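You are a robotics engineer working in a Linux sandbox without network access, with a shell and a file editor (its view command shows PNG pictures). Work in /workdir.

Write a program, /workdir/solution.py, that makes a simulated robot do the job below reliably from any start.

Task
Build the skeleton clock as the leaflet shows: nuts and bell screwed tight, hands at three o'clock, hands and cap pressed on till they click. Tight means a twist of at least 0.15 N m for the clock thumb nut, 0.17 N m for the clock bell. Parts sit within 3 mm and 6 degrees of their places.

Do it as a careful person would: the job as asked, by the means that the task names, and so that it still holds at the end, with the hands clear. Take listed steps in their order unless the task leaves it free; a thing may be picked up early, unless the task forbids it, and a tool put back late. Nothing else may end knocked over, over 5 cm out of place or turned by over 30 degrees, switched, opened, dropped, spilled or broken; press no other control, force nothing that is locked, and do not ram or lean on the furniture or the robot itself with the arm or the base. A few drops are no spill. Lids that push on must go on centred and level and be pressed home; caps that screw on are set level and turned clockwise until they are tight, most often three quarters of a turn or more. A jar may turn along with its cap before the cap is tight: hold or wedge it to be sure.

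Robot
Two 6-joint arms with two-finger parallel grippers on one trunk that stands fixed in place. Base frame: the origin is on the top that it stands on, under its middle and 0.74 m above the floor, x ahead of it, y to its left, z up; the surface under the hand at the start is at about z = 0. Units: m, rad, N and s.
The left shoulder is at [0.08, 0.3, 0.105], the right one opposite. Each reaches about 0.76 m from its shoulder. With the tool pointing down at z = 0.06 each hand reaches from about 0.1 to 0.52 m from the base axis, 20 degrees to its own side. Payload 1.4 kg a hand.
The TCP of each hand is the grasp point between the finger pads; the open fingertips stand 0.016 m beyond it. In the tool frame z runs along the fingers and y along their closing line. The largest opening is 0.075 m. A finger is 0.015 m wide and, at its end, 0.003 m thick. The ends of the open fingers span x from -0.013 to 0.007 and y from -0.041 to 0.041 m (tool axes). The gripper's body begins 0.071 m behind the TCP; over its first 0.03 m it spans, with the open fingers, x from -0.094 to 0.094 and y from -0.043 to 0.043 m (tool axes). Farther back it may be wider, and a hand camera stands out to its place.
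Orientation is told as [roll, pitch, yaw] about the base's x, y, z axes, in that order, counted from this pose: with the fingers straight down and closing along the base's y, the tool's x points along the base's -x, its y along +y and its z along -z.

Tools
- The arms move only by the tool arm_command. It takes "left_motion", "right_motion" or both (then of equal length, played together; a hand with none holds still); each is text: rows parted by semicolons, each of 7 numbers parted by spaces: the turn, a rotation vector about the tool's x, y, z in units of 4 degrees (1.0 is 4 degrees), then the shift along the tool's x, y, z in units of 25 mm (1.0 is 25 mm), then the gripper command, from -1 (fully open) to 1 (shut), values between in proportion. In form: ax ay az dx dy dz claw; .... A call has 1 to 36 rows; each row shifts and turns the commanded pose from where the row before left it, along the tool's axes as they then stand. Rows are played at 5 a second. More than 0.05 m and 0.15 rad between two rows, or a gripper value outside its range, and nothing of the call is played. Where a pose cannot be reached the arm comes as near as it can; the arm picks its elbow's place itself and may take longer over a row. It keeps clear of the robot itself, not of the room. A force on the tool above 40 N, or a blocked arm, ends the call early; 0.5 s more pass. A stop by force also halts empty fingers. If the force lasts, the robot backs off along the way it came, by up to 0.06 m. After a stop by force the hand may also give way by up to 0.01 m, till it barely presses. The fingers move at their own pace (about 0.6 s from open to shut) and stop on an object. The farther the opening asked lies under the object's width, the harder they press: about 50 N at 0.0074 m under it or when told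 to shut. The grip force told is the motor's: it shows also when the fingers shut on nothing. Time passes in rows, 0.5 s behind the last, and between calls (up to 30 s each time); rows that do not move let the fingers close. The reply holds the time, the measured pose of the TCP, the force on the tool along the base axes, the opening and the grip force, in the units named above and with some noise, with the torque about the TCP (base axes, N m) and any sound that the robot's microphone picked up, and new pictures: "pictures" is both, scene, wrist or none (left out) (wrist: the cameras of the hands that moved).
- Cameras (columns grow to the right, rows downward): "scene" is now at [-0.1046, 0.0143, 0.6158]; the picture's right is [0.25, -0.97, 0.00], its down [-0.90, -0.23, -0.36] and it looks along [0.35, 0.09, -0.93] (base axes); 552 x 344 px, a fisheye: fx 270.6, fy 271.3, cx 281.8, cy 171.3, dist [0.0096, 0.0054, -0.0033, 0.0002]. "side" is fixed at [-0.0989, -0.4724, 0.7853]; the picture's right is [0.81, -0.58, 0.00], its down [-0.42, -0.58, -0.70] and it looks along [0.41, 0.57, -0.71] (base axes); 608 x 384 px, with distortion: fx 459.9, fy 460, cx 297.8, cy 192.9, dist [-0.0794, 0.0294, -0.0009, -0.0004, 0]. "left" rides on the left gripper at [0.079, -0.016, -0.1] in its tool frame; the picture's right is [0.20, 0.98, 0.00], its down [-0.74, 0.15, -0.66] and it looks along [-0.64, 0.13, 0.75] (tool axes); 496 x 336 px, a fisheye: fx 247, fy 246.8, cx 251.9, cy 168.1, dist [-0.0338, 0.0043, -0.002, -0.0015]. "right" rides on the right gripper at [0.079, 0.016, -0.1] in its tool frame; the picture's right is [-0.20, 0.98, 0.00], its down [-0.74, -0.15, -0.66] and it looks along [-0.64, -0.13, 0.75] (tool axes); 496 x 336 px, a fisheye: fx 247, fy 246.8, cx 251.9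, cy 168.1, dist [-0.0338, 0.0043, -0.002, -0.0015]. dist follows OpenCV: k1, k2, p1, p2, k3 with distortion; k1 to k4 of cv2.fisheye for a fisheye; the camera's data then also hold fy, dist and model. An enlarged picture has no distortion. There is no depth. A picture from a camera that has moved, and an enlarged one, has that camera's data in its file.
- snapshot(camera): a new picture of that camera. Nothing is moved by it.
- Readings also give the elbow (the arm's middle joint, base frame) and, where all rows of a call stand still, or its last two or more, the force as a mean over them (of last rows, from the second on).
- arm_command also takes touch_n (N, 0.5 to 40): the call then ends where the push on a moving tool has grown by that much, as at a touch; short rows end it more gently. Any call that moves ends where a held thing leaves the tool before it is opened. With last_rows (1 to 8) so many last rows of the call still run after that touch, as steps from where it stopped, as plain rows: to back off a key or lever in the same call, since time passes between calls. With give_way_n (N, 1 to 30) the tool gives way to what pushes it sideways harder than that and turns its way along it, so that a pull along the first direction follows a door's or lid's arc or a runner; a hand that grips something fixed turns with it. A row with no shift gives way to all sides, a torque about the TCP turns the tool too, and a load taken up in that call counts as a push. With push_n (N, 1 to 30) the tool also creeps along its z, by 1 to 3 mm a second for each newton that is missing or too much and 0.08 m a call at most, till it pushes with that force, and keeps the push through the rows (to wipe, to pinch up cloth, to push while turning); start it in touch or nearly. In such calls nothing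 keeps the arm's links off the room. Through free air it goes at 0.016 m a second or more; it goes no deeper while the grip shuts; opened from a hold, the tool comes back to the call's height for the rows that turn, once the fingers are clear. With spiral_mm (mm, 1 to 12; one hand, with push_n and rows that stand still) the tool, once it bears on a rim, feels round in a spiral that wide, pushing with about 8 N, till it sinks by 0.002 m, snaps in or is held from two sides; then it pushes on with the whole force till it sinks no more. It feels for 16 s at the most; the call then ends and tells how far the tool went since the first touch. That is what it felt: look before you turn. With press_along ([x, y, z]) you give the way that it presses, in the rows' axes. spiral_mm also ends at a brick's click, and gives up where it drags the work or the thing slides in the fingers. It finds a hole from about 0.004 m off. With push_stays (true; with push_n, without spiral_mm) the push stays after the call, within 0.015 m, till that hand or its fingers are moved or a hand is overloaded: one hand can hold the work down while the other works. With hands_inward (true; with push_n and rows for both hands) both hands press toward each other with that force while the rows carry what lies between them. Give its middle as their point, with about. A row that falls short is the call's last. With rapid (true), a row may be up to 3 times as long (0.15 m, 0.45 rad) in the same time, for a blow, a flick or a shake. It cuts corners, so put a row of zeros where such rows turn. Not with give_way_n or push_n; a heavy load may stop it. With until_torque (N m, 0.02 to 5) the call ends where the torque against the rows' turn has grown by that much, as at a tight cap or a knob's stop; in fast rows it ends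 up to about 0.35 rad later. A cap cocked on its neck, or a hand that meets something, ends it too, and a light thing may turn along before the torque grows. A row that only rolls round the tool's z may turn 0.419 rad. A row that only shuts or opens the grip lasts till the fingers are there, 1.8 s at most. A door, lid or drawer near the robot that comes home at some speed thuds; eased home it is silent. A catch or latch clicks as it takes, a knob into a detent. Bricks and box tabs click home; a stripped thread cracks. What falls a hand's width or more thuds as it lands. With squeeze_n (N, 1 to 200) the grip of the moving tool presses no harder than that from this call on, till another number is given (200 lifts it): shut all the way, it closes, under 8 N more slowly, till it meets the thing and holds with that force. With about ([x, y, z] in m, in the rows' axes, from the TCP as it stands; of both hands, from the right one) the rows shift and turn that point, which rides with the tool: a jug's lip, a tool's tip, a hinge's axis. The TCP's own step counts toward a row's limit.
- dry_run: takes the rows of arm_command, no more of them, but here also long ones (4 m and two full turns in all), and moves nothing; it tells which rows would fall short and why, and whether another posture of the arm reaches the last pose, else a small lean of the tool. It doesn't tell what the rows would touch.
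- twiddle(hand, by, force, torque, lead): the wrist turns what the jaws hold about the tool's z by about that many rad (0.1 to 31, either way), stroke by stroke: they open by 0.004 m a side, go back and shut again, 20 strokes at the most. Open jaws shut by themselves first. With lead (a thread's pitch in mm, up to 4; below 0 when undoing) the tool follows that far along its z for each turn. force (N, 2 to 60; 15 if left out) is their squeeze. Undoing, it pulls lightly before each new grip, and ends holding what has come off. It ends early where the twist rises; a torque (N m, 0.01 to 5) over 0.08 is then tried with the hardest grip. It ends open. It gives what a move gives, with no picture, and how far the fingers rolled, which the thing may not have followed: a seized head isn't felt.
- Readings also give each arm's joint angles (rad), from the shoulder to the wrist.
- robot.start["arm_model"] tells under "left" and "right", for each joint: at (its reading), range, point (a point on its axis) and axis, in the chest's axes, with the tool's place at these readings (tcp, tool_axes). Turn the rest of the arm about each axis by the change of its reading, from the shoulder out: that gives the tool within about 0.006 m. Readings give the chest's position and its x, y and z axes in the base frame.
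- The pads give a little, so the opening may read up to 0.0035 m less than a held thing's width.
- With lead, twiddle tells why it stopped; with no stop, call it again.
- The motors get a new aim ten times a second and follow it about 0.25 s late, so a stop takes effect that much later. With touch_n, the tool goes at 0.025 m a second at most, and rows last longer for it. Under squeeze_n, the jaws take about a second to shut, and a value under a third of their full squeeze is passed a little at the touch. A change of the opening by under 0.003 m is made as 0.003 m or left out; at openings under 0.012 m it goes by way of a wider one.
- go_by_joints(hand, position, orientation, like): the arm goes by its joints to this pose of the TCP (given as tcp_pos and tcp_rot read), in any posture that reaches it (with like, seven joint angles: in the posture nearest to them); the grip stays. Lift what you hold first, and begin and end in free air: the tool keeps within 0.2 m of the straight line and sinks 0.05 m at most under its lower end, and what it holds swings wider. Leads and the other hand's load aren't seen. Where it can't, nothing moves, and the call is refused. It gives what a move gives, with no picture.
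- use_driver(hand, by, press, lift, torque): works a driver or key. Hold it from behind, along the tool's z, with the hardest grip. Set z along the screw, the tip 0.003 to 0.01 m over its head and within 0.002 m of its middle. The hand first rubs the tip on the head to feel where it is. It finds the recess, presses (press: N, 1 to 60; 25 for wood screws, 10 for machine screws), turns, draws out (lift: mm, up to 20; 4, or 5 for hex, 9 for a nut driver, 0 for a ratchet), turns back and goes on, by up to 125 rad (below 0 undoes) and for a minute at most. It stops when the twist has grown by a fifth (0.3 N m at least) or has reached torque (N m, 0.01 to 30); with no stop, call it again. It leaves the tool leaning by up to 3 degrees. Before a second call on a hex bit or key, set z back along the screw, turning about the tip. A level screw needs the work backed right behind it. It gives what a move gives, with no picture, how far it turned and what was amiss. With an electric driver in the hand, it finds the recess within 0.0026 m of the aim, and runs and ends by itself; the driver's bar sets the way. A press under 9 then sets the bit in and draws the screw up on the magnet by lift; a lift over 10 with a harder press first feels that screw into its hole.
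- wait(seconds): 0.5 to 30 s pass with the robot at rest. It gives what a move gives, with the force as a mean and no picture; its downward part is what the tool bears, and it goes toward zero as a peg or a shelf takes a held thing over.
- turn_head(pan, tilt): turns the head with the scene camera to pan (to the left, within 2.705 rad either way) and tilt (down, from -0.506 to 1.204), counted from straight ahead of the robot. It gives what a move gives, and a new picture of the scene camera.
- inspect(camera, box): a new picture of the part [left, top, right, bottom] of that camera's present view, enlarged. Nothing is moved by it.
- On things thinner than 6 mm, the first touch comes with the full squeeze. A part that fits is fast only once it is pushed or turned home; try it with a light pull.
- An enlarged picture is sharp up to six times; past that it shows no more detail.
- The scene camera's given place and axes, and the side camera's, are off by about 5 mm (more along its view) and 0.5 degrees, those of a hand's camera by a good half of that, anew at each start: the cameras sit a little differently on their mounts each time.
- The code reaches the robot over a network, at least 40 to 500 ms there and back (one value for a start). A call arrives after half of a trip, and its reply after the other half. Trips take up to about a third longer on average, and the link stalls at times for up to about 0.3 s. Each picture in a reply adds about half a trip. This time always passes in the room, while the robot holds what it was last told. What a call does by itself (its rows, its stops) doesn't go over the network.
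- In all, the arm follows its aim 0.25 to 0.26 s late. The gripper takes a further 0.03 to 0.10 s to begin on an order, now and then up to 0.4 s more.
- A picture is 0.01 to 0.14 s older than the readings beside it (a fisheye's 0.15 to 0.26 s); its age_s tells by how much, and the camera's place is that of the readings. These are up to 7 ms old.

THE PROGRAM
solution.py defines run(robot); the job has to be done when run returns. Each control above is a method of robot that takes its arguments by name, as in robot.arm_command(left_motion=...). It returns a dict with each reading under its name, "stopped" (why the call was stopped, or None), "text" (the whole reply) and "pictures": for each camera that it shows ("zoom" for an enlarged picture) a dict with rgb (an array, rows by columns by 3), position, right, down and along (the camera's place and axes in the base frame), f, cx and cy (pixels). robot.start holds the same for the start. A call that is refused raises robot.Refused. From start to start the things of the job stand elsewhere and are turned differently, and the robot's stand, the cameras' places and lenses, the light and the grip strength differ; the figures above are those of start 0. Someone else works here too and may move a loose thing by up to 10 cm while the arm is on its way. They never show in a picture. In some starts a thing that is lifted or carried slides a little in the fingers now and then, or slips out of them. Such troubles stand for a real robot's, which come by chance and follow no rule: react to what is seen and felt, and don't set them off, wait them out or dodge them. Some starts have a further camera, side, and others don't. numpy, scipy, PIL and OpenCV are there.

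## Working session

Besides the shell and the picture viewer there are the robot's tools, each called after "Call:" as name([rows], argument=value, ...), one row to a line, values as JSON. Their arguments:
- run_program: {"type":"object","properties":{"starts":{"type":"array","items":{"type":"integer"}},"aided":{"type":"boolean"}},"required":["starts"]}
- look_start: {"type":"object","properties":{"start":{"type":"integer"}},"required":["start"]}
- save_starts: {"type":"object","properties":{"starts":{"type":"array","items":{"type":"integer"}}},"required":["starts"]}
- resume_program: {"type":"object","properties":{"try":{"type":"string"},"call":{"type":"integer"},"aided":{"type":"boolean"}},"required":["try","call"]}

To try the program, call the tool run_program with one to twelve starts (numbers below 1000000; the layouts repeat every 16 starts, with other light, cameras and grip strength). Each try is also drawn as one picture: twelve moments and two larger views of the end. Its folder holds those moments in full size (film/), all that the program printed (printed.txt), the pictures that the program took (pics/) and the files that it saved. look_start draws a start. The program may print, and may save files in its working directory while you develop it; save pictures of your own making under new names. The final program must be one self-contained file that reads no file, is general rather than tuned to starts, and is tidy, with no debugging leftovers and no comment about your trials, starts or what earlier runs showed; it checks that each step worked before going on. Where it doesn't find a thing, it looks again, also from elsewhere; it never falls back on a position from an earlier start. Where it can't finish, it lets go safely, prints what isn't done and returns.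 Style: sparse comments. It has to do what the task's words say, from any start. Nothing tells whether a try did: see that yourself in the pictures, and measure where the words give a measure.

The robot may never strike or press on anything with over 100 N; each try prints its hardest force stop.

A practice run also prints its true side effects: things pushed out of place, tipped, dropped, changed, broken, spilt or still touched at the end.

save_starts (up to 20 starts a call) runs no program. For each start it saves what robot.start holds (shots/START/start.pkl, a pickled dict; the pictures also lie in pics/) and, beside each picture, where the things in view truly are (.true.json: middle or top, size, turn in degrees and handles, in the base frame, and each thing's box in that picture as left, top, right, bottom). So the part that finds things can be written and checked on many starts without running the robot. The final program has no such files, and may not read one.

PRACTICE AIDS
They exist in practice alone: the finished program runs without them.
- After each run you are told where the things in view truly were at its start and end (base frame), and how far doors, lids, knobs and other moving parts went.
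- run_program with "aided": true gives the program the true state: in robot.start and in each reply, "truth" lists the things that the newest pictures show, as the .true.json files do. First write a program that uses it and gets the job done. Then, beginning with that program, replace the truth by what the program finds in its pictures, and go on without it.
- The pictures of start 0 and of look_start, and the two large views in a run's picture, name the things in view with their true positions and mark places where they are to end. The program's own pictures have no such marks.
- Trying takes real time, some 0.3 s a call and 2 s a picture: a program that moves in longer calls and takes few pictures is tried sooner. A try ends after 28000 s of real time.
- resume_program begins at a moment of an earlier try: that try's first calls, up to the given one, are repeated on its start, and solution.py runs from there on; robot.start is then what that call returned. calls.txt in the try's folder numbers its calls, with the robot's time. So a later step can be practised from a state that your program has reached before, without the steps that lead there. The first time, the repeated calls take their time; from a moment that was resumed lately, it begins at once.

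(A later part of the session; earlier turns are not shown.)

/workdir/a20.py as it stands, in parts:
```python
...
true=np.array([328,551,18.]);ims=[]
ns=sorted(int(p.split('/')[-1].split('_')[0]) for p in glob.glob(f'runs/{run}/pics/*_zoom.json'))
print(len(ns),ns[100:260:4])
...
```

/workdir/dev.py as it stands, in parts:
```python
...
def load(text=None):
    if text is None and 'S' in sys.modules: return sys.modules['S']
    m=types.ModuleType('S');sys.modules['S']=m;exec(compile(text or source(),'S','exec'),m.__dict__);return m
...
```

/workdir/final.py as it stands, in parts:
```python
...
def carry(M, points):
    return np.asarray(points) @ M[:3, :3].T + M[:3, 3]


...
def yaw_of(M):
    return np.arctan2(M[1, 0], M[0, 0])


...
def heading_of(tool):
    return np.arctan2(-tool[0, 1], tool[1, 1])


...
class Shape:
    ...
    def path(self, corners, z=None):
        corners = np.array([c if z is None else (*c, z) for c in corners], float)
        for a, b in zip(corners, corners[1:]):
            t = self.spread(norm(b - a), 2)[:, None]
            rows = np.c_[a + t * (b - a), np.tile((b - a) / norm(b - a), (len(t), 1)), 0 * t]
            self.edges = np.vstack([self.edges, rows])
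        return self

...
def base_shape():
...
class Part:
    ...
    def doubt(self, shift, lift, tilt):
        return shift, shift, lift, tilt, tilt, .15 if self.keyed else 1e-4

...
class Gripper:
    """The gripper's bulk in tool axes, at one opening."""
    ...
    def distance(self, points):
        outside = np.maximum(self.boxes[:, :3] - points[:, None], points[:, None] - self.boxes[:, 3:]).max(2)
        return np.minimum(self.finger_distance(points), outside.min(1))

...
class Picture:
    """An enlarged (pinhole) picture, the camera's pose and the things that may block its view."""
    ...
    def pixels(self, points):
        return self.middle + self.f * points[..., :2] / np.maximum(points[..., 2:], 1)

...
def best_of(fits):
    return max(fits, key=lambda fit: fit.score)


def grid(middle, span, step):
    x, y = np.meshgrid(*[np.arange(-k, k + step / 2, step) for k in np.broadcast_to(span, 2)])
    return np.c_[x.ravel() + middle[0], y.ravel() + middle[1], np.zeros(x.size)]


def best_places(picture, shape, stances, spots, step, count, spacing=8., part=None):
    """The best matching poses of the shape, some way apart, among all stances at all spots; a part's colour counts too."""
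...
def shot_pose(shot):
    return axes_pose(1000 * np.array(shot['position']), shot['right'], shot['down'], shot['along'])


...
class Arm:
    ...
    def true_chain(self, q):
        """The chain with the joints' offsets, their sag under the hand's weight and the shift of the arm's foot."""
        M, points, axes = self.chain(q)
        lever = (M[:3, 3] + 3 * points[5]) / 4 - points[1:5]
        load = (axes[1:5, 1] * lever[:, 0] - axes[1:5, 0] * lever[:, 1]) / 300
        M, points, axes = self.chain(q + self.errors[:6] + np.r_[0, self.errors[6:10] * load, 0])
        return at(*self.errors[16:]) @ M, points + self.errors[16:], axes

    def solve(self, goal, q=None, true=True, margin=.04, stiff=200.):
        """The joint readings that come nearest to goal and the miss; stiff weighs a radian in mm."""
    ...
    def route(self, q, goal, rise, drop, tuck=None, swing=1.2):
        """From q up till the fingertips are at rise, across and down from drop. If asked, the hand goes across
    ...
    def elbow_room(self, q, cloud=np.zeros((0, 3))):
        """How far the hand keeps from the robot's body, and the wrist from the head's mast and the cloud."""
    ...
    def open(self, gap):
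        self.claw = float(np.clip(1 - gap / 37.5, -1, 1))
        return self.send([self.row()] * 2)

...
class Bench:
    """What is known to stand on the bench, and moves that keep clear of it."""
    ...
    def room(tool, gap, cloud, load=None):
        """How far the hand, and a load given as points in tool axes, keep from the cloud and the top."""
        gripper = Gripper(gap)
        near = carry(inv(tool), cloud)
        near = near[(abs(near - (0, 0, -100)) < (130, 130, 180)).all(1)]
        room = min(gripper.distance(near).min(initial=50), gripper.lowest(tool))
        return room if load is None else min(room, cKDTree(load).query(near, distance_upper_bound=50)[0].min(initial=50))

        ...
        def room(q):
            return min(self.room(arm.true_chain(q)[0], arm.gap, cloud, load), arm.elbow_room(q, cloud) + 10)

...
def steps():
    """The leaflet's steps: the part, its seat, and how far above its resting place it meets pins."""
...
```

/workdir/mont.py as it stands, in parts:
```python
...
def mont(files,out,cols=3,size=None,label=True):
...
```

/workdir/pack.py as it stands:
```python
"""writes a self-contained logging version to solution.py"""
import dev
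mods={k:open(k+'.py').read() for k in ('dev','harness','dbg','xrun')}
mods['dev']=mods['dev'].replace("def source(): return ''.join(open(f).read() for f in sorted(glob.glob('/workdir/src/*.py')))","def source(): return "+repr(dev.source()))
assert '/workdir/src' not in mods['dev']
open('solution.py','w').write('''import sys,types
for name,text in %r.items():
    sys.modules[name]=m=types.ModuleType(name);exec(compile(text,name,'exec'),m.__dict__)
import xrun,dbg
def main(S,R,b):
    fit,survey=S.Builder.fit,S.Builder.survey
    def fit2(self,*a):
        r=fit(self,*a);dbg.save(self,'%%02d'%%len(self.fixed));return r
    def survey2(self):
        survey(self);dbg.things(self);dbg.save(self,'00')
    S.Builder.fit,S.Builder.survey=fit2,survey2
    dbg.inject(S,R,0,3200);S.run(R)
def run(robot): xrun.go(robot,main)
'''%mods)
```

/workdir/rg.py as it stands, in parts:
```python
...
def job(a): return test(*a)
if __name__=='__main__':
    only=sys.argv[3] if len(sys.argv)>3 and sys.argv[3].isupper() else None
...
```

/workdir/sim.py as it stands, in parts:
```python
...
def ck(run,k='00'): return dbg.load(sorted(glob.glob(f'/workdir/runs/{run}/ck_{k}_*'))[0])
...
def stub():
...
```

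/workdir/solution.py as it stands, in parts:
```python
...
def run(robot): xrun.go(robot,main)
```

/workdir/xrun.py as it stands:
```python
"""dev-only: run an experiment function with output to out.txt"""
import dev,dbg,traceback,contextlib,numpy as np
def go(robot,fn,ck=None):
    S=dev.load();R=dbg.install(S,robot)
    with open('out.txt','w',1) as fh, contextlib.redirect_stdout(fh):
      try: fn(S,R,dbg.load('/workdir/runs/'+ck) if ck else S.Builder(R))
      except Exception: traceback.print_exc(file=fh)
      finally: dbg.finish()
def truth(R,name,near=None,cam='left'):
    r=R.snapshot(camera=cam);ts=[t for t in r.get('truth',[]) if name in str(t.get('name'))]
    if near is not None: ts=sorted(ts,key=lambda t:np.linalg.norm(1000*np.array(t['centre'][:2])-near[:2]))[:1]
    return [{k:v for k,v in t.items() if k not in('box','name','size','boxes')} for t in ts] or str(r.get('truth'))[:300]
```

Call:
run_program(starts=[108,109,120,121])

```text
start 108: the program ran to its end; ended at 3004 s after 1793 calls; force stops 0; side effects: none; picture: runs/052_start108/film.png
truly, at the start (base frame, m): spring barrel middle [0.375, 0.45, 0.018], turned -90.0 degrees; large brass wheel middle [0.416, 0.343, 0.027], turned -130.0 degrees; copper wheel middle [0.137, 0.422, 0.019], turned -39.0 degrees; steel escape wheel middle [0.281, 0.477, 0.031], turned 14.0 degrees; blue anchor middle [0.154, 0.206, 0.021], turned 120.0 degrees; clock pillar middle [0.445, 0.56, 0.022], turned -54.0 degrees; clock pillar middle [0.65, 0.364, 0.022], turned 164.0 degrees; clock pillar middle [0.488, 0.228, 0.022], turned -135.0 degrees; clock pillar middle [0.209, 0.537, 0.022], turned 177.0 degrees; front plate middle [0.4, -0.061, 0.014], turned -90.0 degrees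; enamel clock face middle [0.426, -0.255, 0.01], turned -171.0 degrees; clock thumb nut middle [0.174, 0.042, 0.007], turned 35.0 degrees; clock thumb nut middle [0.188, -0.068, 0.007], turned 67.0 degrees; clock thumb nut middle [0.267, -0.062, 0.007], turned -150.0 degrees; clock thumb nut middle [0.113, -0.223, 0.007], turned -101.0 degrees; short hour hand middle [0.264, -0.244, 0.005], turned 69.0 degrees
truly, at the end (base frame, m): spring barrel middle [0.252, 0.131, 0.033], turned 74.0 degrees; large brass wheel middle [0.295, 0.13, 0.042], turned 94.0 degrees; copper wheel middle [0.322, 0.103, 0.044], turned -57.0 degrees; steel escape wheel middle [0.344, 0.13, 0.046], turned -76.0 degrees; blue anchor middle [0.368, 0.13, 0.046], turned -90.0 degrees; clock pillar middle [0.23, 0.075, 0.047], turned -159.0 degrees; clock pillar middle [0.23, 0.185, 0.047], turned 170.0 degrees; clock pillar middle [0.38, 0.185, 0.047], turned -116.0 degrees; clock pillar middle [0.38, 0.075, 0.047], turned 37.0 degrees; front plate middle [0.305, 0.13, 0.07], turned -90.0 degrees; enamel clock face middle [0.294, 0.13, 0.074], turned -90.0 degrees; clock thumb nut middle [0.38, 0.075, 0.079], turned -40.0 degrees; clock thumb nut middle [0.38, 0.185, 0.079], turned 117.0 degrees; clock thumb nut middle [0.23, 0.075, 0.079], turned 92.0 degrees; clock thumb nut middle [0.23, 0.185, 0.079], turned 168.0 degrees; short hour hand middle [0.295, 0.119, 0.088], turned -89.0 degrees

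start 109: the program ran to its end; ended at 2826 s after 1529 calls; force stops 0; side effects: none; picture: runs/052_start109/film.png
truly, at the start (base frame, m): spring barrel middle [0.615, 0.491, 0.008], turned -99.0 degrees; large brass wheel middle [0.061, 0.532, 0.017], turned -171.0 degrees; copper wheel middle [0.254, 0.542, 0.029], turned -169.0 degrees; steel escape wheel middle [0.132, 0.377, 0.021], turned -21.0 degrees; blue anchor middle [0.419, 0.367, 0.031], turned 97.0 degrees; clock pillar middle [0.098, 0.455, 0.022], turned -65.0 degrees; clock pillar middle [0.472, 0.586, 0.022], turned 134.0 degrees; clock pillar middle [0.166, 0.61, 0.022], turned 100.0 degrees; clock pillar middle [0.342, 0.337, 0.022], turned -88.0 degrees; front plate middle [0.398, 0.062, 0.014], turned -90.0 degrees; enamel clock face middle [0.438, -0.126, 0.015], turned -82.0 degrees; clock thumb nut middle [0.124, 0.144, 0.007], turned -160.0 degrees; clock thumb nut middle [0.159, 0.062, 0.007], turned -57.0 degrees; clock thumb nut middle [0.23, 0.086, 0.007], turned 143.0 degrees; clock thumb nut middle [0.076, 0.013, 0.007], turned -154.0 degrees; short hour hand middle [0.271, -0.076, 0.005], turned -68.0 degrees
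truly, at the end (base frame, m): spring barrel middle [0.252, 0.23, 0.033], turned -84.0 degrees; large brass wheel middle [0.295, 0.23, 0.042], turned 115.0 degrees; copper wheel middle [0.322, 0.203, 0.044], turned 25.0 degrees; steel escape wheel middle [0.344, 0.23, 0.046], turned 144.0 degrees; blue anchor middle [0.368, 0.23, 0.046], turned -90.0 degrees; clock pillar middle [0.379, 0.175, 0.047], turned 140.0 degrees; clock pillar middle [0.23, 0.285, 0.047], turned 82.0 degrees; clock pillar middle [0.23, 0.175, 0.047], turned 15.0 degrees; clock pillar middle [0.38, 0.285, 0.047], turned -70.0 degrees; front plate middle [0.305, 0.229, 0.07], turned -90.0 degrees; enamel clock face middle [0.296, 0.23, 0.074], turned -91.0 degrees; clock thumb nut middle [0.38, 0.175, 0.079], turned -161.0 degrees; clock thumb nut middle [0.38, 0.285, 0.079], turned 101.0 degrees; clock thumb nut middle [0.23, 0.175, 0.079], turned 118.0 degrees; clock thumb nut middle [0.23, 0.285, 0.079], turned 160.0 degrees; short hour hand middle [0.295, 0.219, 0.088], turned -88.0 degrees

start 120: the program ran to its end; ended at 2971 s after 1733 calls; force stops 0; side effects: none; picture: runs/052_start120/film.png
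truly, at the start (base frame, m): spring barrel middle [0.097, 0.504, 0.008], turned 61.0 degrees; large brass wheel middle [0.411, 0.353, 0.027], turned 119.0 degrees; copper wheel middle [0.416, 0.265, 0.029], turned -99.0 degrees; steel escape wheel middle [0.253, 0.285, 0.031], turned 4.0 degrees; blue anchor middle [0.172, 0.192, 0.021], turned -92.0 degrees; clock pillar middle [0.562, 0.379, 0.022], turned -11.0 degrees; clock pillar middle [0.171, 0.381, 0.008], turned -92.0 degrees; clock pillar middle [0.174, 0.532, 0.022], turned 44.0 degrees; clock pillar middle [0.5, 0.343, 0.022], turned 83.0 degrees; front plate middle [0.401, -0.055, 0.014], turned -99.0 degrees; enamel clock face middle [0.4, -0.21, 0.013], turned -79.0 degrees; clock thumb nut middle [0.265, -0.041, 0.007], turned 31.0 degrees; clock thumb nut middle [0.201, -0.001, 0.007], turned -121.0 degrees; clock thumb nut middle [0.168, -0.092, 0.007], turned -92.0 degrees; clock thumb nut middle [0.148, -0.225, 0.007], turned 56.0 degrees; short hour hand middle [0.178, -0.14, 0.005], turned -85.0 degrees
truly, at the end (base frame, m): spring barrel middle [0.252, 0.13, 0.033], turned 105.0 degrees; large brass wheel middle [0.295, 0.13, 0.042], turned -11.0 degrees; copper wheel middle [0.323, 0.103, 0.044], turned 129.0 degrees; steel escape wheel middle [0.344, 0.13, 0.046], turned -26.0 degrees; blue anchor middle [0.368, 0.13, 0.046], turned -90.0 degrees; clock pillar middle [0.23, 0.075, 0.047], turned -37.0 degrees; clock pillar middle [0.23, 0.185, 0.047], turned 13.0 degrees; clock pillar middle [0.38, 0.075, 0.047], turned -132.0 degrees; clock pillar middle [0.38, 0.185, 0.047], turned 39.0 degrees; front plate middle [0.305, 0.13, 0.07], turned -90.0 degrees; enamel clock face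 middle [0.295, 0.131, 0.074], turned -90.0 degrees; clock thumb nut middle [0.38, 0.185, 0.079], turned -42.0 degrees; clock thumb nut middle [0.38, 0.075, 0.079], turned -117.0 degrees; clock thumb nut middle [0.23, 0.075, 0.079], turned 47.0 degrees; clock thumb nut middle [0.23, 0.185, 0.079], turned -21.0 degrees; short hour hand middle [0.295, 0.119, 0.088], turned -89.0 degrees

start 121: the program ran to its end; ended at 3454 s after 1896 calls; force stops 0; side effects: none; picture: runs/052_start121/film.png
truly, at the start (base frame, m): spring barrel middle [0.186, 0.487, 0.014], turned 169.0 degrees; large brass wheel middle [0.433, 0.278, 0.018], turned 109.0 degrees; copper wheel middle [0.331, 0.366, 0.029], turned -20.0 degrees; steel escape wheel middle [0.105, 0.18, 0.021], turned 105.0 degrees; blue anchor middle [0.373, 0.561, 0.021], turned -34.0 degrees; clock pillar middle [0.347, 0.303, 0.032], turned 180.0 degrees; clock pillar middle [0.475, 0.483, 0.022], turned -135.0 degrees; clock pillar middle [0.138, 0.287, 0.022], turned -120.0 degrees; clock pillar middle [0.127, 0.118, 0.022], turned 11.0 degrees; front plate middle [0.394, -0.043, 0.014], turned -87.0 degrees; enamel clock face middle [0.458, -0.187, 0.015], turned -84.0 degrees; clock thumb nut middle [0.122, 0.035, 0.007], turned 62.0 degrees; clock thumb nut middle [0.257, -0.013, 0.007], turned 65.0 degrees; clock thumb nut middle [0.183, -0.027, 0.007], turned -70.0 degrees; clock thumb nut middle [0.079, -0.107, 0.007], turned 149.0 degrees; short hour hand middle [0.194, -0.147, 0.005], turned -100.0 degrees
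truly, at the end (base frame, m): spring barrel middle [0.253, 0.13, 0.033], turned 49.0 degrees; large brass wheel middle [0.294, 0.13, 0.042], turned 6.0 degrees; copper wheel middle [0.322, 0.103, 0.044], turned -66.0 degrees; steel escape wheel middle [0.343, 0.13, 0.046], turned -135.0 degrees; blue anchor middle [0.368, 0.13, 0.046], turned -90.0 degrees; clock pillar middle [0.23, 0.075, 0.047], turned 50.0 degrees; clock pillar middle [0.229, 0.185, 0.047], turned -165.0 degrees; clock pillar middle [0.38, 0.075, 0.047], turned -55.0 degrees; clock pillar middle [0.38, 0.185, 0.047], turned 98.0 degrees; front plate middle [0.304, 0.13, 0.07], turned -90.0 degrees; enamel clock face middle [0.295, 0.13, 0.074], turned -90.0 degrees; clock thumb nut middle [0.38, 0.075, 0.079], turned 110.0 degrees; clock thumb nut middle [0.23, 0.075, 0.079], turned 128.0 degrees; clock thumb nut middle [0.38, 0.185, 0.079], turned -19.0 degrees; clock thumb nut middle [0.23, 0.185, 0.079], turned -166.0 degrees; short hour hand middle [0.296, 0.119, 0.088], turned -87.0 degrees
```

```bash
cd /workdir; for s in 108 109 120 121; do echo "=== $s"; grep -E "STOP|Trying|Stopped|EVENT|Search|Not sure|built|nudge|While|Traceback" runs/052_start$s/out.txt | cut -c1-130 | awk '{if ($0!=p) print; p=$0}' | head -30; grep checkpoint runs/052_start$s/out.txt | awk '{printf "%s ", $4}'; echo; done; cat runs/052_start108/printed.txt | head
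```

```text
=== 108
   EVENT 361 None stopped in row 4 (left hand): the held thing left the tool; the commanded pose i [154. 428. 131.]
Trying again: stopped in row 4 (left hand): the held thing left the tool; the commanded pose is now the measured one.
Trying again: there is no clear way.
   EVENT 1596 snap  [297. 127. 109.]
   EVENT 1682 snap  [298. 127. 120.]
   EVENT 1757 snap  [296. 128. 136.]
Not sure: the cap is in its place, but was not felt or heard to be fast.
The clock is built.
280 312 347 458 489 521 552 587 618 691 751 874 1058 1182 1345 1435 1521 1602 1688 1791 
=== 109
Trying again: there is no way to take the barrel.
   EVENT 885 None stopped in row 5 (left hand): the held thing left the tool; the commanded pose i [228.  90.  48.]
Trying again: the thumb nut has slipped from the fingers.
Trying again: there is no clear way.
   EVENT 1386 snap  [295. 230. 108.]
   EVENT 1437 snap  [293. 232. 118.]
   EVENT 1521 snap  [293. 231. 133.]
The clock is built.
260 300 330 364 393 430 466 498 530 569 616 746 871 1026 1152 1253 1334 1392 1443 1527 
=== 120
   EVENT 1528 snap  [297. 129. 109.]
   EVENT 1646 snap  [296. 130. 116.]
   EVENT 1725 snap  [296. 129. 136.]
The clock is built.
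307 341 374 404 436 469 502 540 575 675 748 877 1002 1127 1285 1387 1456 1534 1652 1731 
=== 121
   EVENT 1559 snap  [298. 144. 106.]
   EVENT 1651 snap  [297. 143. 116.]
Searching for the cap.
   EVENT 1888 snap  [298. 144. 131.]
The clock is built.
284 327 368 402 447 485 531 564 606 639 702 859 993 1123 1250 1393 1478 1565 1657 1894 
```

View /workdir/runs/052_start108/film.png

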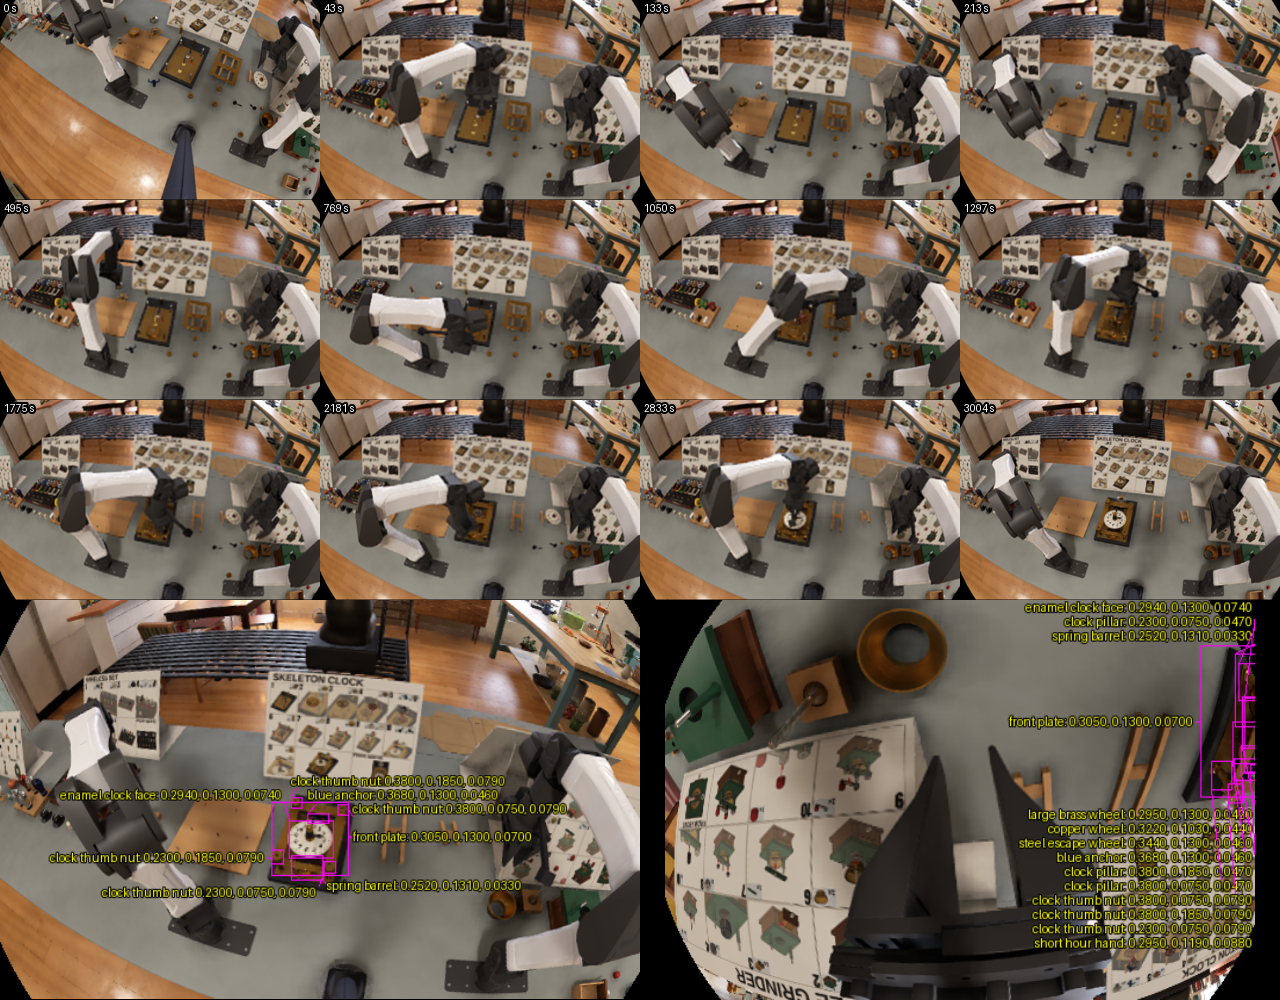

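```bash
cd /workdir; awk '/checkpoint 18/{f=1} f' runs/052_start108/out.txt | cut -c1-150 | tail -42; for s in 108 109 120 121; do echo "== $s"; grep -E "tighten|checkpoint 1[1-5]" runs/052_start$s/out.txt | awk '/tighten/{gsub(/[\[\]]/,""); for(i=1;i<=NF;i++) if($i=="M") printf "%s ", $(i+3); d=$3} /checkpoint/{print "| drag",d}'; done
```

```text
pick left cap [101.   2.  16.] tilt 0 waist 0 lean 0.10 merit 0.64
   1721_locate cap 0.80/123 [-0.1 0.1 -5.9 0.3 0.3 0.0] tilt0
   1724_locate cap 0.84/123 [1.8 1.7 2.2 -0.1 0.0 0.0] tilt0
   1727_locate cap 0.84/123 [-0.8 -0.3 -0.2 0.0 0.0 -0.0] tilt0
   1729 shut tip [100.1 2.7 4.5] lag [1.2 -3.4 -3.2] F [-0.3 -3.1 0.3] M [0.02 0.00 -0.01] gap 12.9 
   1731_hold cap 0.97/51 [-0.0 -0.0 -0.0 0.0 0.0 0.0] tilt0
   1734_hold cap 0.94/51 [-0.1 0.5 0.4 0.0 -0.0 0.0] tilt1
   1735_base  0.63/1826 [-0.4 -0.7 -0.1 0.0 0.0 -0.2] tilt0
   1735_hold cap 0.93/51 [0.1 0.5 0.5 0.1 -0.1 0.0] tilt1
   miss [ 3.96 -1.43 19.25] [-0.11 -0.71  1.05]
   1737_base  0.63/1842 [-0.2 -0.1 -0.6 -0.0 0.2 0.1] tilt0
   1737_hold cap 0.88/53 [0.4 0.6 0.8 0.2 -0.0 -0.0] tilt0
   miss [-0.27  1.15 11.8 ] [ 0.14  0.23 -0.51]
   1739_base  0.63/1781 [-0.1 0.1 -0.0 -0.0 0.0 -0.0] tilt0
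   1739_hold cap 0.89/52 [0.5 0.5 0.8 0.2 -0.1 0.0] tilt0
   miss [ 0.32  0.58 11.45] [ 0.39 -0.29  0.08]
   1741_base  0.63/1819 [0.1 -0.2 -0.3 -0.1 0.1 -0.0] tilt0
   1741_hold cap 0.93/52 [0.5 0.8 1.1 0.1 -0.3 0.0] tilt0
   miss [-0.07  0.05 11.14] [ 0.1  -0.08  0.08]
   1743_base  0.64/1777 [0.2 0.0 -0.2 -0.1 -0.1 -0.1] tilt0
   1743_hold cap 0.84/53 [0.2 0.6 0.7 0.1 -0.1 -0.0] tilt0
   miss [0.35 0.33 1.28] [ 0.36 -0.39  0.08]
   1743 entered 7.7 tip [290.0 127.7 105.5] lag [-0.2 0.4 -0.1] F [0.6 -1.2 4.0] M [-0.02 -0.04 -0.01] gap 12.9 stopped in row 5 (left hand): the forc
   1746_base  0.61/2090 [-0.1 -0.2 0.1 0.1 -0.1 -0.1] tilt0
   1747_seated cap 0.88/123 [-0.1 0.6 1.7 -0.4 -0.3 -0.0] tilt0
   1751_locate cap 0.90/124 [-1.0 -0.6 -0.1 0.2 0.4 0.0] tilt0
   1753_locate cap 0.90/123 [0.6 1.3 -0.2 -0.0 0.0 0.0] tilt0
   EVENT 1757 snap  [296. 128. 136.]
   1757 pressed 10 snap tip [290.9 126.4 118.4] lag [-2.5 -0.9 -1.4] F [1.4 -1.1 11.4] M [0.02 0.02 0.03] gap 3.8 
   1762_base  0.63/2293 [-0.3 0.4 -0.1 -0.0 -0.2 0.2] tilt0
   1763_seated cap 0.91/123 [0.7 0.3 1.5 -0.7 -0.4 -0.0] tilt1
   1767_locate cap 0.90/123 [-0.3 -0.9 -1.4 0.6 0.6 0.0] tilt0
   1769_locate cap 0.89/124 [0.6 0.7 -0.2 0.0 -0.0 0.0] tilt0
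   1776_base  0.63/2299 [-0.7 -0.1 -0.2 0.1 -0.2 -0.0] tilt0
   1777_seated cap 0.91/124 [0.8 0.3 1.7 -0.7 -0.4 -0.0] tilt1
   1781_locate cap 0.90/124 [0.4 -0.2 -1.9 0.5 0.6 0.0] tilt0
   1783_locate cap 0.88/123 [0.4 0.5 0.3 -0.0 0.0 0.0] tilt0
   1790_base  0.63/2309 [-0.3 0.2 -0.4 0.0 -0.3 0.1] tilt0
   1791_seated cap 0.91/124 [0.4 0.4 1.8 -0.7 -0.4 -0.0] tilt1
== checkpoint 19 1791 t=2999 cpu=453
Not sure: the cap is in its place, but was not felt or heard to be fast.
The clock is built.
== 108
0.09 0.28 0.39 0.42 | drag 0.08
0.07 0.26 0.40 0.42 | drag 0.08
0.00 0.18 0.39 0.42 | drag 0.08
0.10 0.29 0.41 0.42 | drag 0.08
0.17 0.35 0.35 | drag 0.08
== 109
0.10 0.31 0.47 | drag 0.09
0.09 0.32 0.43 | drag 0.09
0.06 0.23 0.36 0.38 | drag 0.09
-0.04 0.20 0.34 0.37 | drag 0.09
0.30 0.40 0.38 | drag 0.10
== 120
0.08 0.32 0.38 | drag 0.08
0.14 0.36 0.38 | drag 0.08
0.03 0.25 0.33 0.35 | drag 0.08
-0.01 0.19 0.37 0.40 | drag 0.08
0.18 0.33 0.37 | drag 0.08
== 121
0.08 0.31 0.35 | drag 0.09
0.07 0.29 0.34 0.45 | drag 0.08
-0.01 0.23 0.36 0.38 | drag 0.08
0.09 0.29 0.35 0.40 | drag 0.08
0.33 0.32 | drag 0.08
```

```bash
cd /workdir; awk '/checkpoint 18/{f=1} f' runs/052_start121/out.txt | cut -c1-130 | grep -v -E "_base|_hold|miss" | head -24; grep -B1 "checkpoint 00" runs/052_start121/out.txt | cut -c1-600; grep -E "examine cap" runs/052_start121/out.txt | head -12 | cut -c1-90;  echo; grep -B4 -A5 "no clear way" runs/052_start108/out.txt | cut -c1-130 | tail -12;  grep -B4 -A3 "again: there is no clear way" runs/052_start109/out.txt | cut -c1-130 | tail -9
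```

```text
== checkpoint 18 1657 t=3090 cpu=531
Searching for the cap.
   1767_examine cap 0.25/0 [-3.8 -4.7 0.7 -5.0 -9.0 -0.0] tilt64
   1767_examine cap 0.25/0 [-3.8 -4.7 0.7 -5.0 -9.0 -0.0] tilt64
   1767_examine cap 0.25/0 [-3.8 -4.7 0.7 -5.0 -9.0 -0.0] tilt64
   1776_examine cap 0.30/0 [-3.6 -4.1 -7.3 6.2 0.5 -0.0] tilt68
   1776_examine cap 0.30/0 [-3.6 -4.1 -7.3 6.2 0.5 -0.0] tilt68
   1776_examine cap 0.30/0 [-3.6 -4.1 -7.3 6.2 0.5 -0.0] tilt68
   1787_examine cap 0.42/0 [6.5 3.8 1.4 4.4 -10.6 9.0] tilt55
   1787_examine cap 0.42/0 [6.5 3.8 1.4 4.4 -10.6 9.0] tilt55
   1787_examine cap 0.42/0 [6.5 3.8 1.4 4.4 -10.6 9.0] tilt55
Searching for the cap.
   1801_examine cap 0.86/0 [2.9 2.2 3.9 0.0 -0.7 80.3] tilt1
   1801_examine cap 0.86/0 [2.9 2.2 3.9 0.0 -0.7 80.3] tilt1
   1801_examine cap 0.86/0 [2.9 2.2 3.9 0.0 -0.7 80.3] tilt1
plan cap [ 112. -222.   12.] 0.86 tilt 1 merit 0.0
   bare [100.   5.   0.] 613 0.005
pick right cap [ 112. -222.   12.] tilt 1 waist 0 lean -0.60 merit 0.57
   1808_locate cap 0.82/119 [-0.0 2.0 -1.4 -0.0 -0.5 0.0] tilt0
   1810_locate cap 0.89/106 [-0.1 -0.2 0.9 -1.0 4.4 -0.0] tilt5
   1815_locate cap 0.85/100 [-0.7 -1.5 -1.2 -6.3 3.9 -0.0] tilt11
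   1817 shut tip [107.9 -221.5 7.8] lag [-3.8 1.3 1.0] F [0.9 -1.0 3.3] M [0.05 -0.02 0.06] gap 12.6 
put [100.   5.   0.] tilt 0 lean -0.62 merit 0.75
   1838 set down tip [95.2 9.4 7.1] lag [-19.2 0.3 5.7] F [-0.1 -0.5 6.1] M [0.11 0.14 -0.01] gap 12.5 
anc0.80(382,564) bar1.05(193,484,10°) bel0.76(492,415) bra1.03(436,275,21°) cop0.87(335,363) dia0.93(459,-189) esc1.00(110,179) fro0.89(386,-44) hou0.89(197,-135) min0.94(212,-196) pil0.91(480,481) pil0.88(350,301) pil0.87(139,286) pil0.87(132,118) thu0.85(127,34) thu0.83(260,-11) thu0.90(80,-105) thu0.78(185,-26)
== checkpoint 00 284 t=480 cpu=335
   0275_examine cap 0.44/0 [-6.4 -18.2 18.0 -29.2 -87.5 -42.8] tilt87
   0275_examine cap 0.44/0 [-6.4 -18.2 18.0 -29.2 -87.5 -42.8] tilt87
   0275_examine cap 0.44/0 [-6.4 -18.2 18.0 -29.2 -87.5 -42.8] tilt87
   1767_examine cap 0.25/0 [-3.8 -4.7 0.7 -5.0 -9.0 -0.0] tilt64
   1767_examine cap 0.25/0 [-3.8 -4.7 0.7 -5.0 -9.0 -0.0] tilt64
   1767_examine cap 0.25/0 [-3.8 -4.7 0.7 -5.0 -9.0 -0.0] tilt64
   1776_examine cap 0.30/0 [-3.6 -4.1 -7.3 6.2 0.5 -0.0] tilt68
   1776_examine cap 0.30/0 [-3.6 -4.1 -7.3 6.2 0.5 -0.0] tilt68
   1776_examine cap 0.30/0 [-3.6 -4.1 -7.3 6.2 0.5 -0.0] tilt68
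   1787_examine cap 0.42/0 [6.5 3.8 1.4 4.4 -10.6 9.0] tilt55
   1787_examine cap 0.42/0 [6.5 3.8 1.4 4.4 -10.6 9.0] tilt55
   1787_examine cap 0.42/0 [6.5 3.8 1.4 4.4 -10.6 9.0] tilt55

== checkpoint 15 1435 t=2504 cpu=382
plan dial [ 421. -258.   12.] 0.92 tilt 9 merit 0.0
   bare [130.   5.   0.] 2453 0.0
pick right dial [ 421. -258.   12.] tilt 9 waist 0 lean 0.10 merit 0.94
Trying again: there is no clear way.
plan dial [ 421. -258.   12.] 0.92 tilt 9 merit 0.0
   bare [130.   5.   0.] 2453 0.0
pick right dial [ 421. -258.   12.] tilt 9 waist 0 lean 0.32 merit 0.93
   1448_locate dial 0.92/487 [-2.1 0.3 -0.6 -0.0 -0.1 0.1] tilt9
   1452_locate dial 0.91/466 [-0.1 0.2 0.4 0.0 -0.1 0.0] tilt9
plan dial [ 447. -133.   13.] 0.88 tilt 0 merit 0.18
   bare [130.   5.   0.] 2453 0.033
   bare [175.   5.   0.] 2453 0.009
pick right dial [ 447. -133.   13.] tilt 0 waist 0 lean 0.10 merit 0.92
Trying again: there is no clear way.
plan dial [ 447. -133.   13.] 0.88 tilt 0 merit 0.18
   bare [130.   5.   0.] 2453 0.011
   bare [175.   5.   0.] 2453 0.0
```

```bash
cd /workdir; export OMP_NUM_THREADS=1 OPENBLAS_NUM_THREADS=1; awk '/checkpoint 18/{f=1} f' runs/052_start121/out.txt | cut -c1-150 | sed -n 21,40p; cat > a27.py <<'E'
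import sim,numpy as np,sys
S=sim.S;sim.stub();b=sim.ck(sys.argv[1],'15');go=S.Bench.go
def go2(self,arm,goal,load=None,but=None,then=()):
    try: return go(self,arm,goal,load,but,then)
    except S.Trouble:
        cloud=self.cloud(arm,but,True);print('FAIL from',arm.q.round(2),S.carry(arm.tool,(0,0,16)).round(),'to',arm.solve(goal),S.carry(goal,(0,0,16)).round(),np.degrees(S.heading_of(goal)).round())
        for rise,drop,*tuck in S.ROUTES:
            legs=arm.route(arm.q,goal,rise,drop,*tuck);path=[arm.q,*sum(legs,[])]
            r=[self.room(arm.true_chain(q)[0],arm.gap,cloud,load) for q in path];e=[arm.elbow_room(q,cloud)+10 for q in path];i=int(np.argmin(r));T=arm.true_chain(path[i])[0]
            near=cloud[S.Gripper(arm.gap).distance(S.carry(S.inv(T),cloud)).argmin()]
            print((rise,drop,tuck),list(map(len,legs)),'room %.0f at %d'%(r[i],i),'near',near.round(),'elbow %.0f at %d'%(min(e),np.argmin(e)),'ends',round(r[0]),round(r[-1]))
        raise
S.Bench.go=go2
b.fit(*S.steps()[15])
E
python a27.py 052_start108 2>&1 | cut -c1-170 | head -40
```

```text
   1815_locate cap 0.85/100 [-0.7 -1.5 -1.2 -6.3 3.9 -0.0] tilt11
   1817 shut tip [107.9 -221.5 7.8] lag [-3.8 1.3 1.0] F [0.9 -1.0 3.3] M [0.05 -0.02 0.06] gap 12.6 
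   1819_hold cap 0.74/68 [-2.3 0.1 -1.6 -0.4 -1.1 -0.0] tilt11
put [100.   5.   0.] tilt 0 lean -0.62 merit 0.75
   1831_hold cap 0.64/69 [-0.6 0.2 1.2 -1.0 0.0 0.0] tilt2
   1838 set down tip [95.2 9.4 7.1] lag [-19.2 0.3 5.7] F [-0.1 -0.5 6.1] M [0.11 0.14 -0.01] gap 12.5 
   1842_locate cap 0.88/120 [0.3 1.4 5.0 -1.0 0.1 0.0] tilt0
plan cap [96.  7. 12.] 1.0 tilt 0 merit 0.53
pick left cap [96.  7. 12.] tilt 0 waist 0 lean 0.18 merit 0.57
   1848_locate cap 0.86/124 [-1.6 -4.3 -4.4 -0.0 -0.1 0.0] tilt0
   1852_locate cap 0.82/124 [-1.1 1.0 1.8 0.0 -0.0 -0.0] tilt0
   1856_locate cap 0.84/123 [-0.3 -0.6 -0.0 -1.1 -2.8 0.0] tilt3
   1858 shut tip [98.7 1.0 4.4] lag [0.5 0.8 -1.0] F [1.6 -2.8 3.1] M [-0.01 0.03 -0.03] gap 12.6 
   1860_hold cap 0.87/48 [-0.2 0.3 -0.3 -0.0 0.2 0.0] tilt3
   1863_hold cap 0.82/50 [-0.9 0.1 0.0 0.2 0.3 0.0] tilt1
   1864_base  0.60/1944 [0.2 -0.5 0.2 -0.1 -0.1 -0.0] tilt0
   1864_hold cap 0.85/50 [-0.1 -0.0 0.1 0.4 -0.0 0.0] tilt1
   miss [ 0.34 -0.88 18.08] [ 1.29 -0.03  0.22]
   1866_base  0.60/1922 [0.5 0.1 -0.3 -0.0 0.1 0.1] tilt0
   1866_hold cap 0.83/49 [-0.6 0.2 0.5 0.1 0.1 -0.0] tilt0
plan dial [ 421. -258.   12.] 0.92 tilt 9 merit 0.0
pick right dial [ 421. -258.   12.] tilt 9 waist 0 lean 0.10 merit 0.94
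FAIL from [ 0.1  -0.16  1.79  1.48  1.55  0.03] [ 241. -278.  154.] to (array([ 0.17,  0.41,  1.58,  1.18,  1.46, -1.54]), np.float64(0.00022079098729150756)) [ 421. -262
(75, 75, []) [0, 32, 3] room -17 at 30 near [ 408. -361.  204.] elbow 25 at 32 ends 50 4
(75, 130, []) [0, 32, 6] room -15 at 34 near [ 421. -362.  228.] elbow 24 at 35 ends 50 4
(130, 75, []) [0, 32, 3] room -17 at 30 near [ 408. -361.  204.] elbow 25 at 32 ends 50 4
(130, 130, []) [0, 32, 6] room -15 at 34 near [ 421. -362.  228.] elbow 24 at 35 ends 50 4
(135, 135, [300]) [0, 43, 7] room -15 at 45 near [ 428. -326.  240.] elbow 24 at 47 ends 50 4
(130, 75, [280]) [0, 41, 3] room -17 at 38 near [ 408. -361.  204.] elbow 25 at 41 ends 50 4
(75, 130, [280]) [0, 41, 6] room -15 at 39 near [ 435. -362.  252.] elbow 24 at 44 ends 50 4
(150, 150, [200]) [0, 35, 8] room -15 at 38 near [ 428. -326.  240.] elbow 24 at 40 ends 50 4
(75, 75, [260]) [0, 39, 3] room -17 at 36 near [ 401. -361.  192.] elbow 25 at 39 ends 50 4
(130, 0, [240]) [0, 38, 0] room -16 at 35 near [ 394. -361.  180.] elbow 36 at 35 ends 50 4
(0, 130, [240]) [0, 38, 6] room -15 at 36 near [ 435. -362.  252.] elbow 24 at 41 ends 50 4
(130, 130, [180, 3]) [0, 36, 6] room -15 at 38 near [ 421. -362.  228.] elbow 24 at 39 ends 50 4
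(90, 90, [160, 3]) [0, 40, 4] room -17 at 38 near [ 414. -361.  216.] elbow 24 at 40 ends 50 4
(0, 0, []) [0, 32, 0] room -16 at 29 near [ 394. -361.  180.] elbow 36 at 32 ends 50 4
Trying again: there is no clear way.
plan dial [ 421. -258.   12.] 0.92 tilt 9 merit 0.0
pick right dial [ 421. -258.   12.] tilt 9 waist 0 lean 0.32 merit 0.93
put [129.   5.   1.] tilt 6 lean 0.37 merit 0.82
plan dial [129.   5.   8.] 1.0 tilt 0 merit 0.72
pick left dial [129.   5.   8.] tilt 0 waist 0 lean 0.10 merit 0.99
```

```bash
cd /workdir; export OMP_NUM_THREADS=1 OPENBLAS_NUM_THREADS=1; cat > fin.py <<'E'
"""independent end check from a try's own pictures: python fin.py RUNDIR... -> v/a.png and measures"""
import dev,numpy as np,glob,json,cv2,sys,mont
S=dev.load();steps=S.steps();clock=S.base_shape()
for p,M,*_ in steps[:16]: clock.add(p.shape,M,edges=True)
def job(run):
    fs=sorted(glob.glob(f'runs/{run}/pics/*_zoom.json'),key=lambda f:int(f.split('/')[-1].split('_')[0]))
    shot=json.load(open(fs[-2]));shot['rgb']=cv2.imread(fs[-2][:-4]+'png')[...,::-1].copy();p=S.Picture(shot,S.shot_pose(shot))
    fits=[]
    for y in 130,230:
        st=[S.at(0,0,25+z,a) for z in range(-20,21,5) for a in(-.08,-.04,0,.04,.08)]
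        fits+=[S.Fit(clock,M,[p],(15,15,15,.08,.08,.08),4) for _,M in S.best_places(p,clock,st,S.grid((295,y),36,3),3,3)]
    B=max(fits,key=lambda f:f.score*min(f.count/1500,1)).pose
    for r in 3,1: f=S.Fit(clock,B,[p],(5,5,5,.04,.04,.04),r);B=f.pose
    out='%s clock %.2f'%(run,f.score);items=[]
    for part,M,*_ in steps[14:]:
        f=S.best_of(S.Fit(part.shape,B@M@S.at(0,0,0,a),[p],part.doubt(1,1.5,.02),1.5,[(clock,B)]*(part is S.BELL)) for a in((-.1,0,.1) if part.keyed else(0,)));off=S.inv(B@M)@f.pose
        out+=' | %s %.2f/%d dz%+.1f'%(part.name[:4],f.score,f.count,off[2,3])+(' %+.1f°'%np.degrees(S.yaw_of(off)))*part.keyed
    c=p.pixels(S.carry(S.inv(p.camera)@B,(30,0,50)));u=p.pixels(S.carry(S.inv(p.camera)@B,(80,0,50)))-c
    A=cv2.getRotationMatrix2D(tuple(c),np.degrees(np.arctan2(u[1],u[0]))+90,80/np.hypot(*u));A[:,2]+=160-c
    im=cv2.warpAffine(shot['rgb'],A,(320,320),flags=cv2.INTER_AREA);cv2.putText(im,run[9:],(4,16),0,.55,(255,255,0),2)
    return out,im
if __name__=='__main__':
    from multiprocessing import Pool
    r=Pool(2).map(job,sys.argv[1:]);print('\n'.join(x[0] for x in r));mont.mont([x[1] for x in r],'v/a.png',4,320)
E
python fin.py 052_start108 052_start109 052_start120 052_start121; for s in 108 109 120 121; do grep -E "seated (bell|minute|hour)" runs/052_start$s/out.txt | cut -c1-90; echo; done
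```

```text
052_start108 clock 0.66 | bell 0.83/286 dz+0.2 | dial 0.84/503 dz+0.5 -0.0° | hour 0.68/220 dz+1.4 +1.6° | minu 0.63/246 dz+0.7 -0.9° | cap 0.92/124 dz+0.5
052_start109 clock 0.58 | bell 0.64/253 dz+0.0 | dial 0.83/502 dz-0.4 -0.4° | hour 0.67/224 dz+0.9 +1.0° | minu 0.60/241 dz+0.1 -0.2° | cap 0.94/123 dz-0.2
052_start120 clock 0.66 | bell 0.76/260 dz+0.1 | dial 0.84/502 dz+0.4 -0.1° | hour 0.68/221 dz+1.3 +1.1° | minu 0.66/243 dz+0.6 -0.7° | cap 0.94/123 dz+0.1
052_start121 clock 0.62 | bell 0.68/288 dz+0.2 | dial 0.84/503 dz+0.5 -0.4° | hour 0.59/219 dz+0.9 +3.0° | minu 0.59/243 dz+0.5 -0.5° | cap 0.88/123 dz-0.1
   1374_seated bell 0.81/329 [-0.3 0.5 0.2 0.4 0.4 -0.0] tilt0
   1435_seated bell 0.84/342 [-0.4 0.6 -1.5 0.3 0.1 0.0] tilt0
   1583_seated hour h 0.80/209 [-0.0 0.3 1.2 0.0 -0.1 0.7] tilt0
   1602_seated hour h 0.73/197 [0.1 0.9 0.2 -0.0 0.1 0.9] tilt0
   1670_seated minute 0.75/225 [0.9 -0.0 0.2 -0.1 -0.5 -0.6] tilt1
   1688_seated minute 0.76/214 [0.7 -0.0 0.4 0.2 0.4 -1.0] tilt0

   1187_seated bell 0.85/338 [0.4 0.1 0.2 0.2 -0.3 0.0] tilt0
   1253_seated bell 0.86/346 [0.4 0.0 0.7 -0.0 -0.4 0.0] tilt0
   1372_seated hour h 0.81/208 [-0.2 -0.3 0.7 0.3 0.1 0.8] tilt0
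   1392_seated hour h 0.83/209 [-0.0 -0.0 0.3 0.4 0.2 0.7] tilt0
   1425_seated minute 0.80/217 [0.4 -0.2 0.6 0.3 -0.1 -0.3] tilt0
   1443_seated minute 0.82/183 [0.9 -0.1 -0.8 -0.5 -0.6 -0.3] tilt1

   1322_seated bell 0.78/345 [0.2 0.3 0.6 0.4 -0.1 -0.0] tilt0
   1387_seated bell 0.86/347 [0.4 0.0 0.7 0.1 -0.4 0.0] tilt0
   1515_seated hour h 0.75/203 [0.7 0.4 1.3 -0.1 0.2 1.4] tilt0
   1534_seated hour h 0.77/205 [0.1 -0.0 0.4 0.0 -0.0 1.0] tilt0
   1599_seated minute 0.76/232 [0.4 0.0 0.6 -0.8 -0.2 -13.4] tilt1
   1633_seated minute 0.74/231 [0.3 -0.0 0.2 -0.2 -0.5 -0.7] tilt1
   1652_seated minute 0.70/210 [0.7 -0.5 0.0 -0.4 -0.2 -0.9] tilt1

   1326_seated bell 0.85/332 [-0.1 0.1 -0.4 -0.1 -0.3 -0.0] tilt0
   1393_seated bell 0.83/335 [0.4 -0.2 1.0 -0.5 -0.6 -0.0] tilt0
   1546_seated hour h 0.69/209 [-0.2 0.2 0.7 -0.0 0.4 1.3] tilt0
   1565_seated hour h 0.77/203 [-0.6 -0.0 1.3 -0.5 -0.8 2.5] tilt1
   1640_seated minute 0.73/218 [0.5 -0.2 0.6 0.2 -0.2 -0.5] tilt0
   1657_seated minute 0.68/222 [0.7 0.6 0.2 0.0 -0.2 -0.6] tilt1
```

View /workdir/v/a.png

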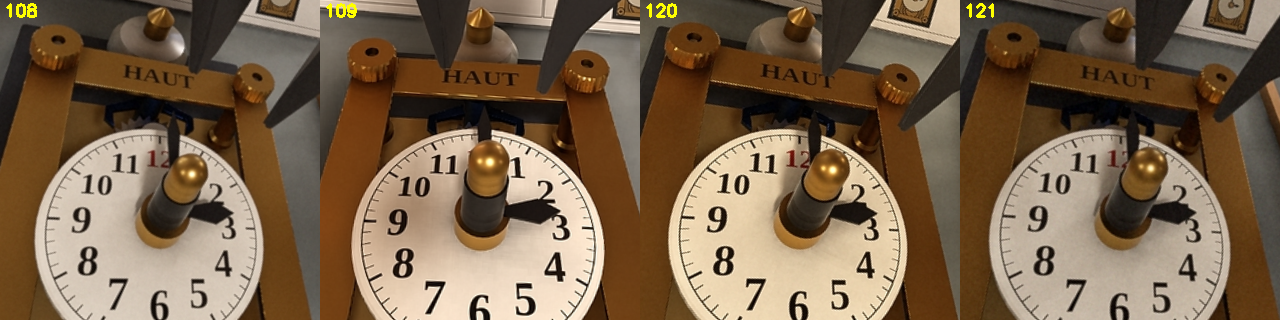

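```bash
cd /workdir; awk '/checkpoint 17/{f=1} f' runs/052_start120/out.txt | cut -c1-150 | grep -v -E "_base|_locate" | sed -n 12,36p
```

```text
   1578 shut tip [128.4 -2.1 5.2] lag [-2.6 -3.4 -1.9] F [-0.9 4.1 1.6] M [-0.08 0.02 0.06] gap 14.7 
   1580_hold minute 0.62/145 [0.2 0.4 0.5 -0.4 -0.1 2.0] tilt0
   1583_hold minute 0.65/143 [-0.2 0.4 -0.4 -0.2 0.2 0.1] tilt1
   1584_hold minute 0.72/148 [0.4 -0.2 -0.5 -0.5 0.0 0.5] tilt0
   miss [ 1.94  5.88 30.19] [0.25 0.44 1.51]
   1586_hold minute 0.61/143 [-0.1 0.0 0.3 -0.0 -0.5 0.0] tilt1
   miss [-1.89 -0.97 23.08] [-0.38 -1.08  0.11]
   1588_hold minute 0.67/151 [-0.0 0.0 -0.0 0.1 0.2 -0.5] tilt1
   miss [-0.88 -0.18 21.29] [ 0.2   0.44 -0.81]
   1590_hold minute 0.68/148 [0.0 -0.1 -0.1 -0.0 -0.1 0.0] tilt0
   miss [-0.06 -0.26 21.28] [-0.08 -0.12 -0.08]
   1592_hold minute 0.70/152 [0.2 0.1 -0.2 0.4 0.0 -0.6] tilt0
   miss [ 0.18 -0.07 10.53] [ 0.19  0.08 -0.65]
   1592 entered 8.5 tip [298.5 132.2 107.2] lag [-1.1 -4.8 2.2] F [-0.5 -0.7 2.3] M [0.10 0.00 0.10] gap 14.7 
   1595_hold minute 0.69/162 [0.6 -0.0 -0.6 0.2 0.1 -0.8] tilt0
   miss [-0.16  0.23  0.98] [ 0.26  0.18 -1.37]
   1599_seated minute 0.76/232 [0.4 0.0 0.6 -0.8 -0.2 -13.4] tilt1
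plan minute hand [297. 132. 100.] 1.0 tilt 1 merit 0.75
pick left minute hand [297. 132. 100.] tilt 1 waist 0 lean 0.18 merit 0.99
   1613 shut tip [297.5 132.3 97.5] lag [-1.1 0.7 0.9] F [-3.5 1.9 0.4] M [0.01 -0.02 -0.09] gap 13.8 
   1615_hold minute 0.82/101 [-0.0 0.1 0.5 -0.1 0.4 10.0] tilt0
   1618_hold minute 0.89/101 [0.5 0.3 -0.9 0.3 -0.4 -0.3] tilt0
   1619_hold minute 0.78/102 [0.2 -0.0 -0.2 -0.3 -0.1 -0.1] tilt1
   miss [ 0.92 -1.71 28.96] [-0.58 -0.6  -0.86]
   1621_hold minute 0.75/102 [-0.1 -0.1 0.1 0.0 0.1 -0.2] tilt1
```

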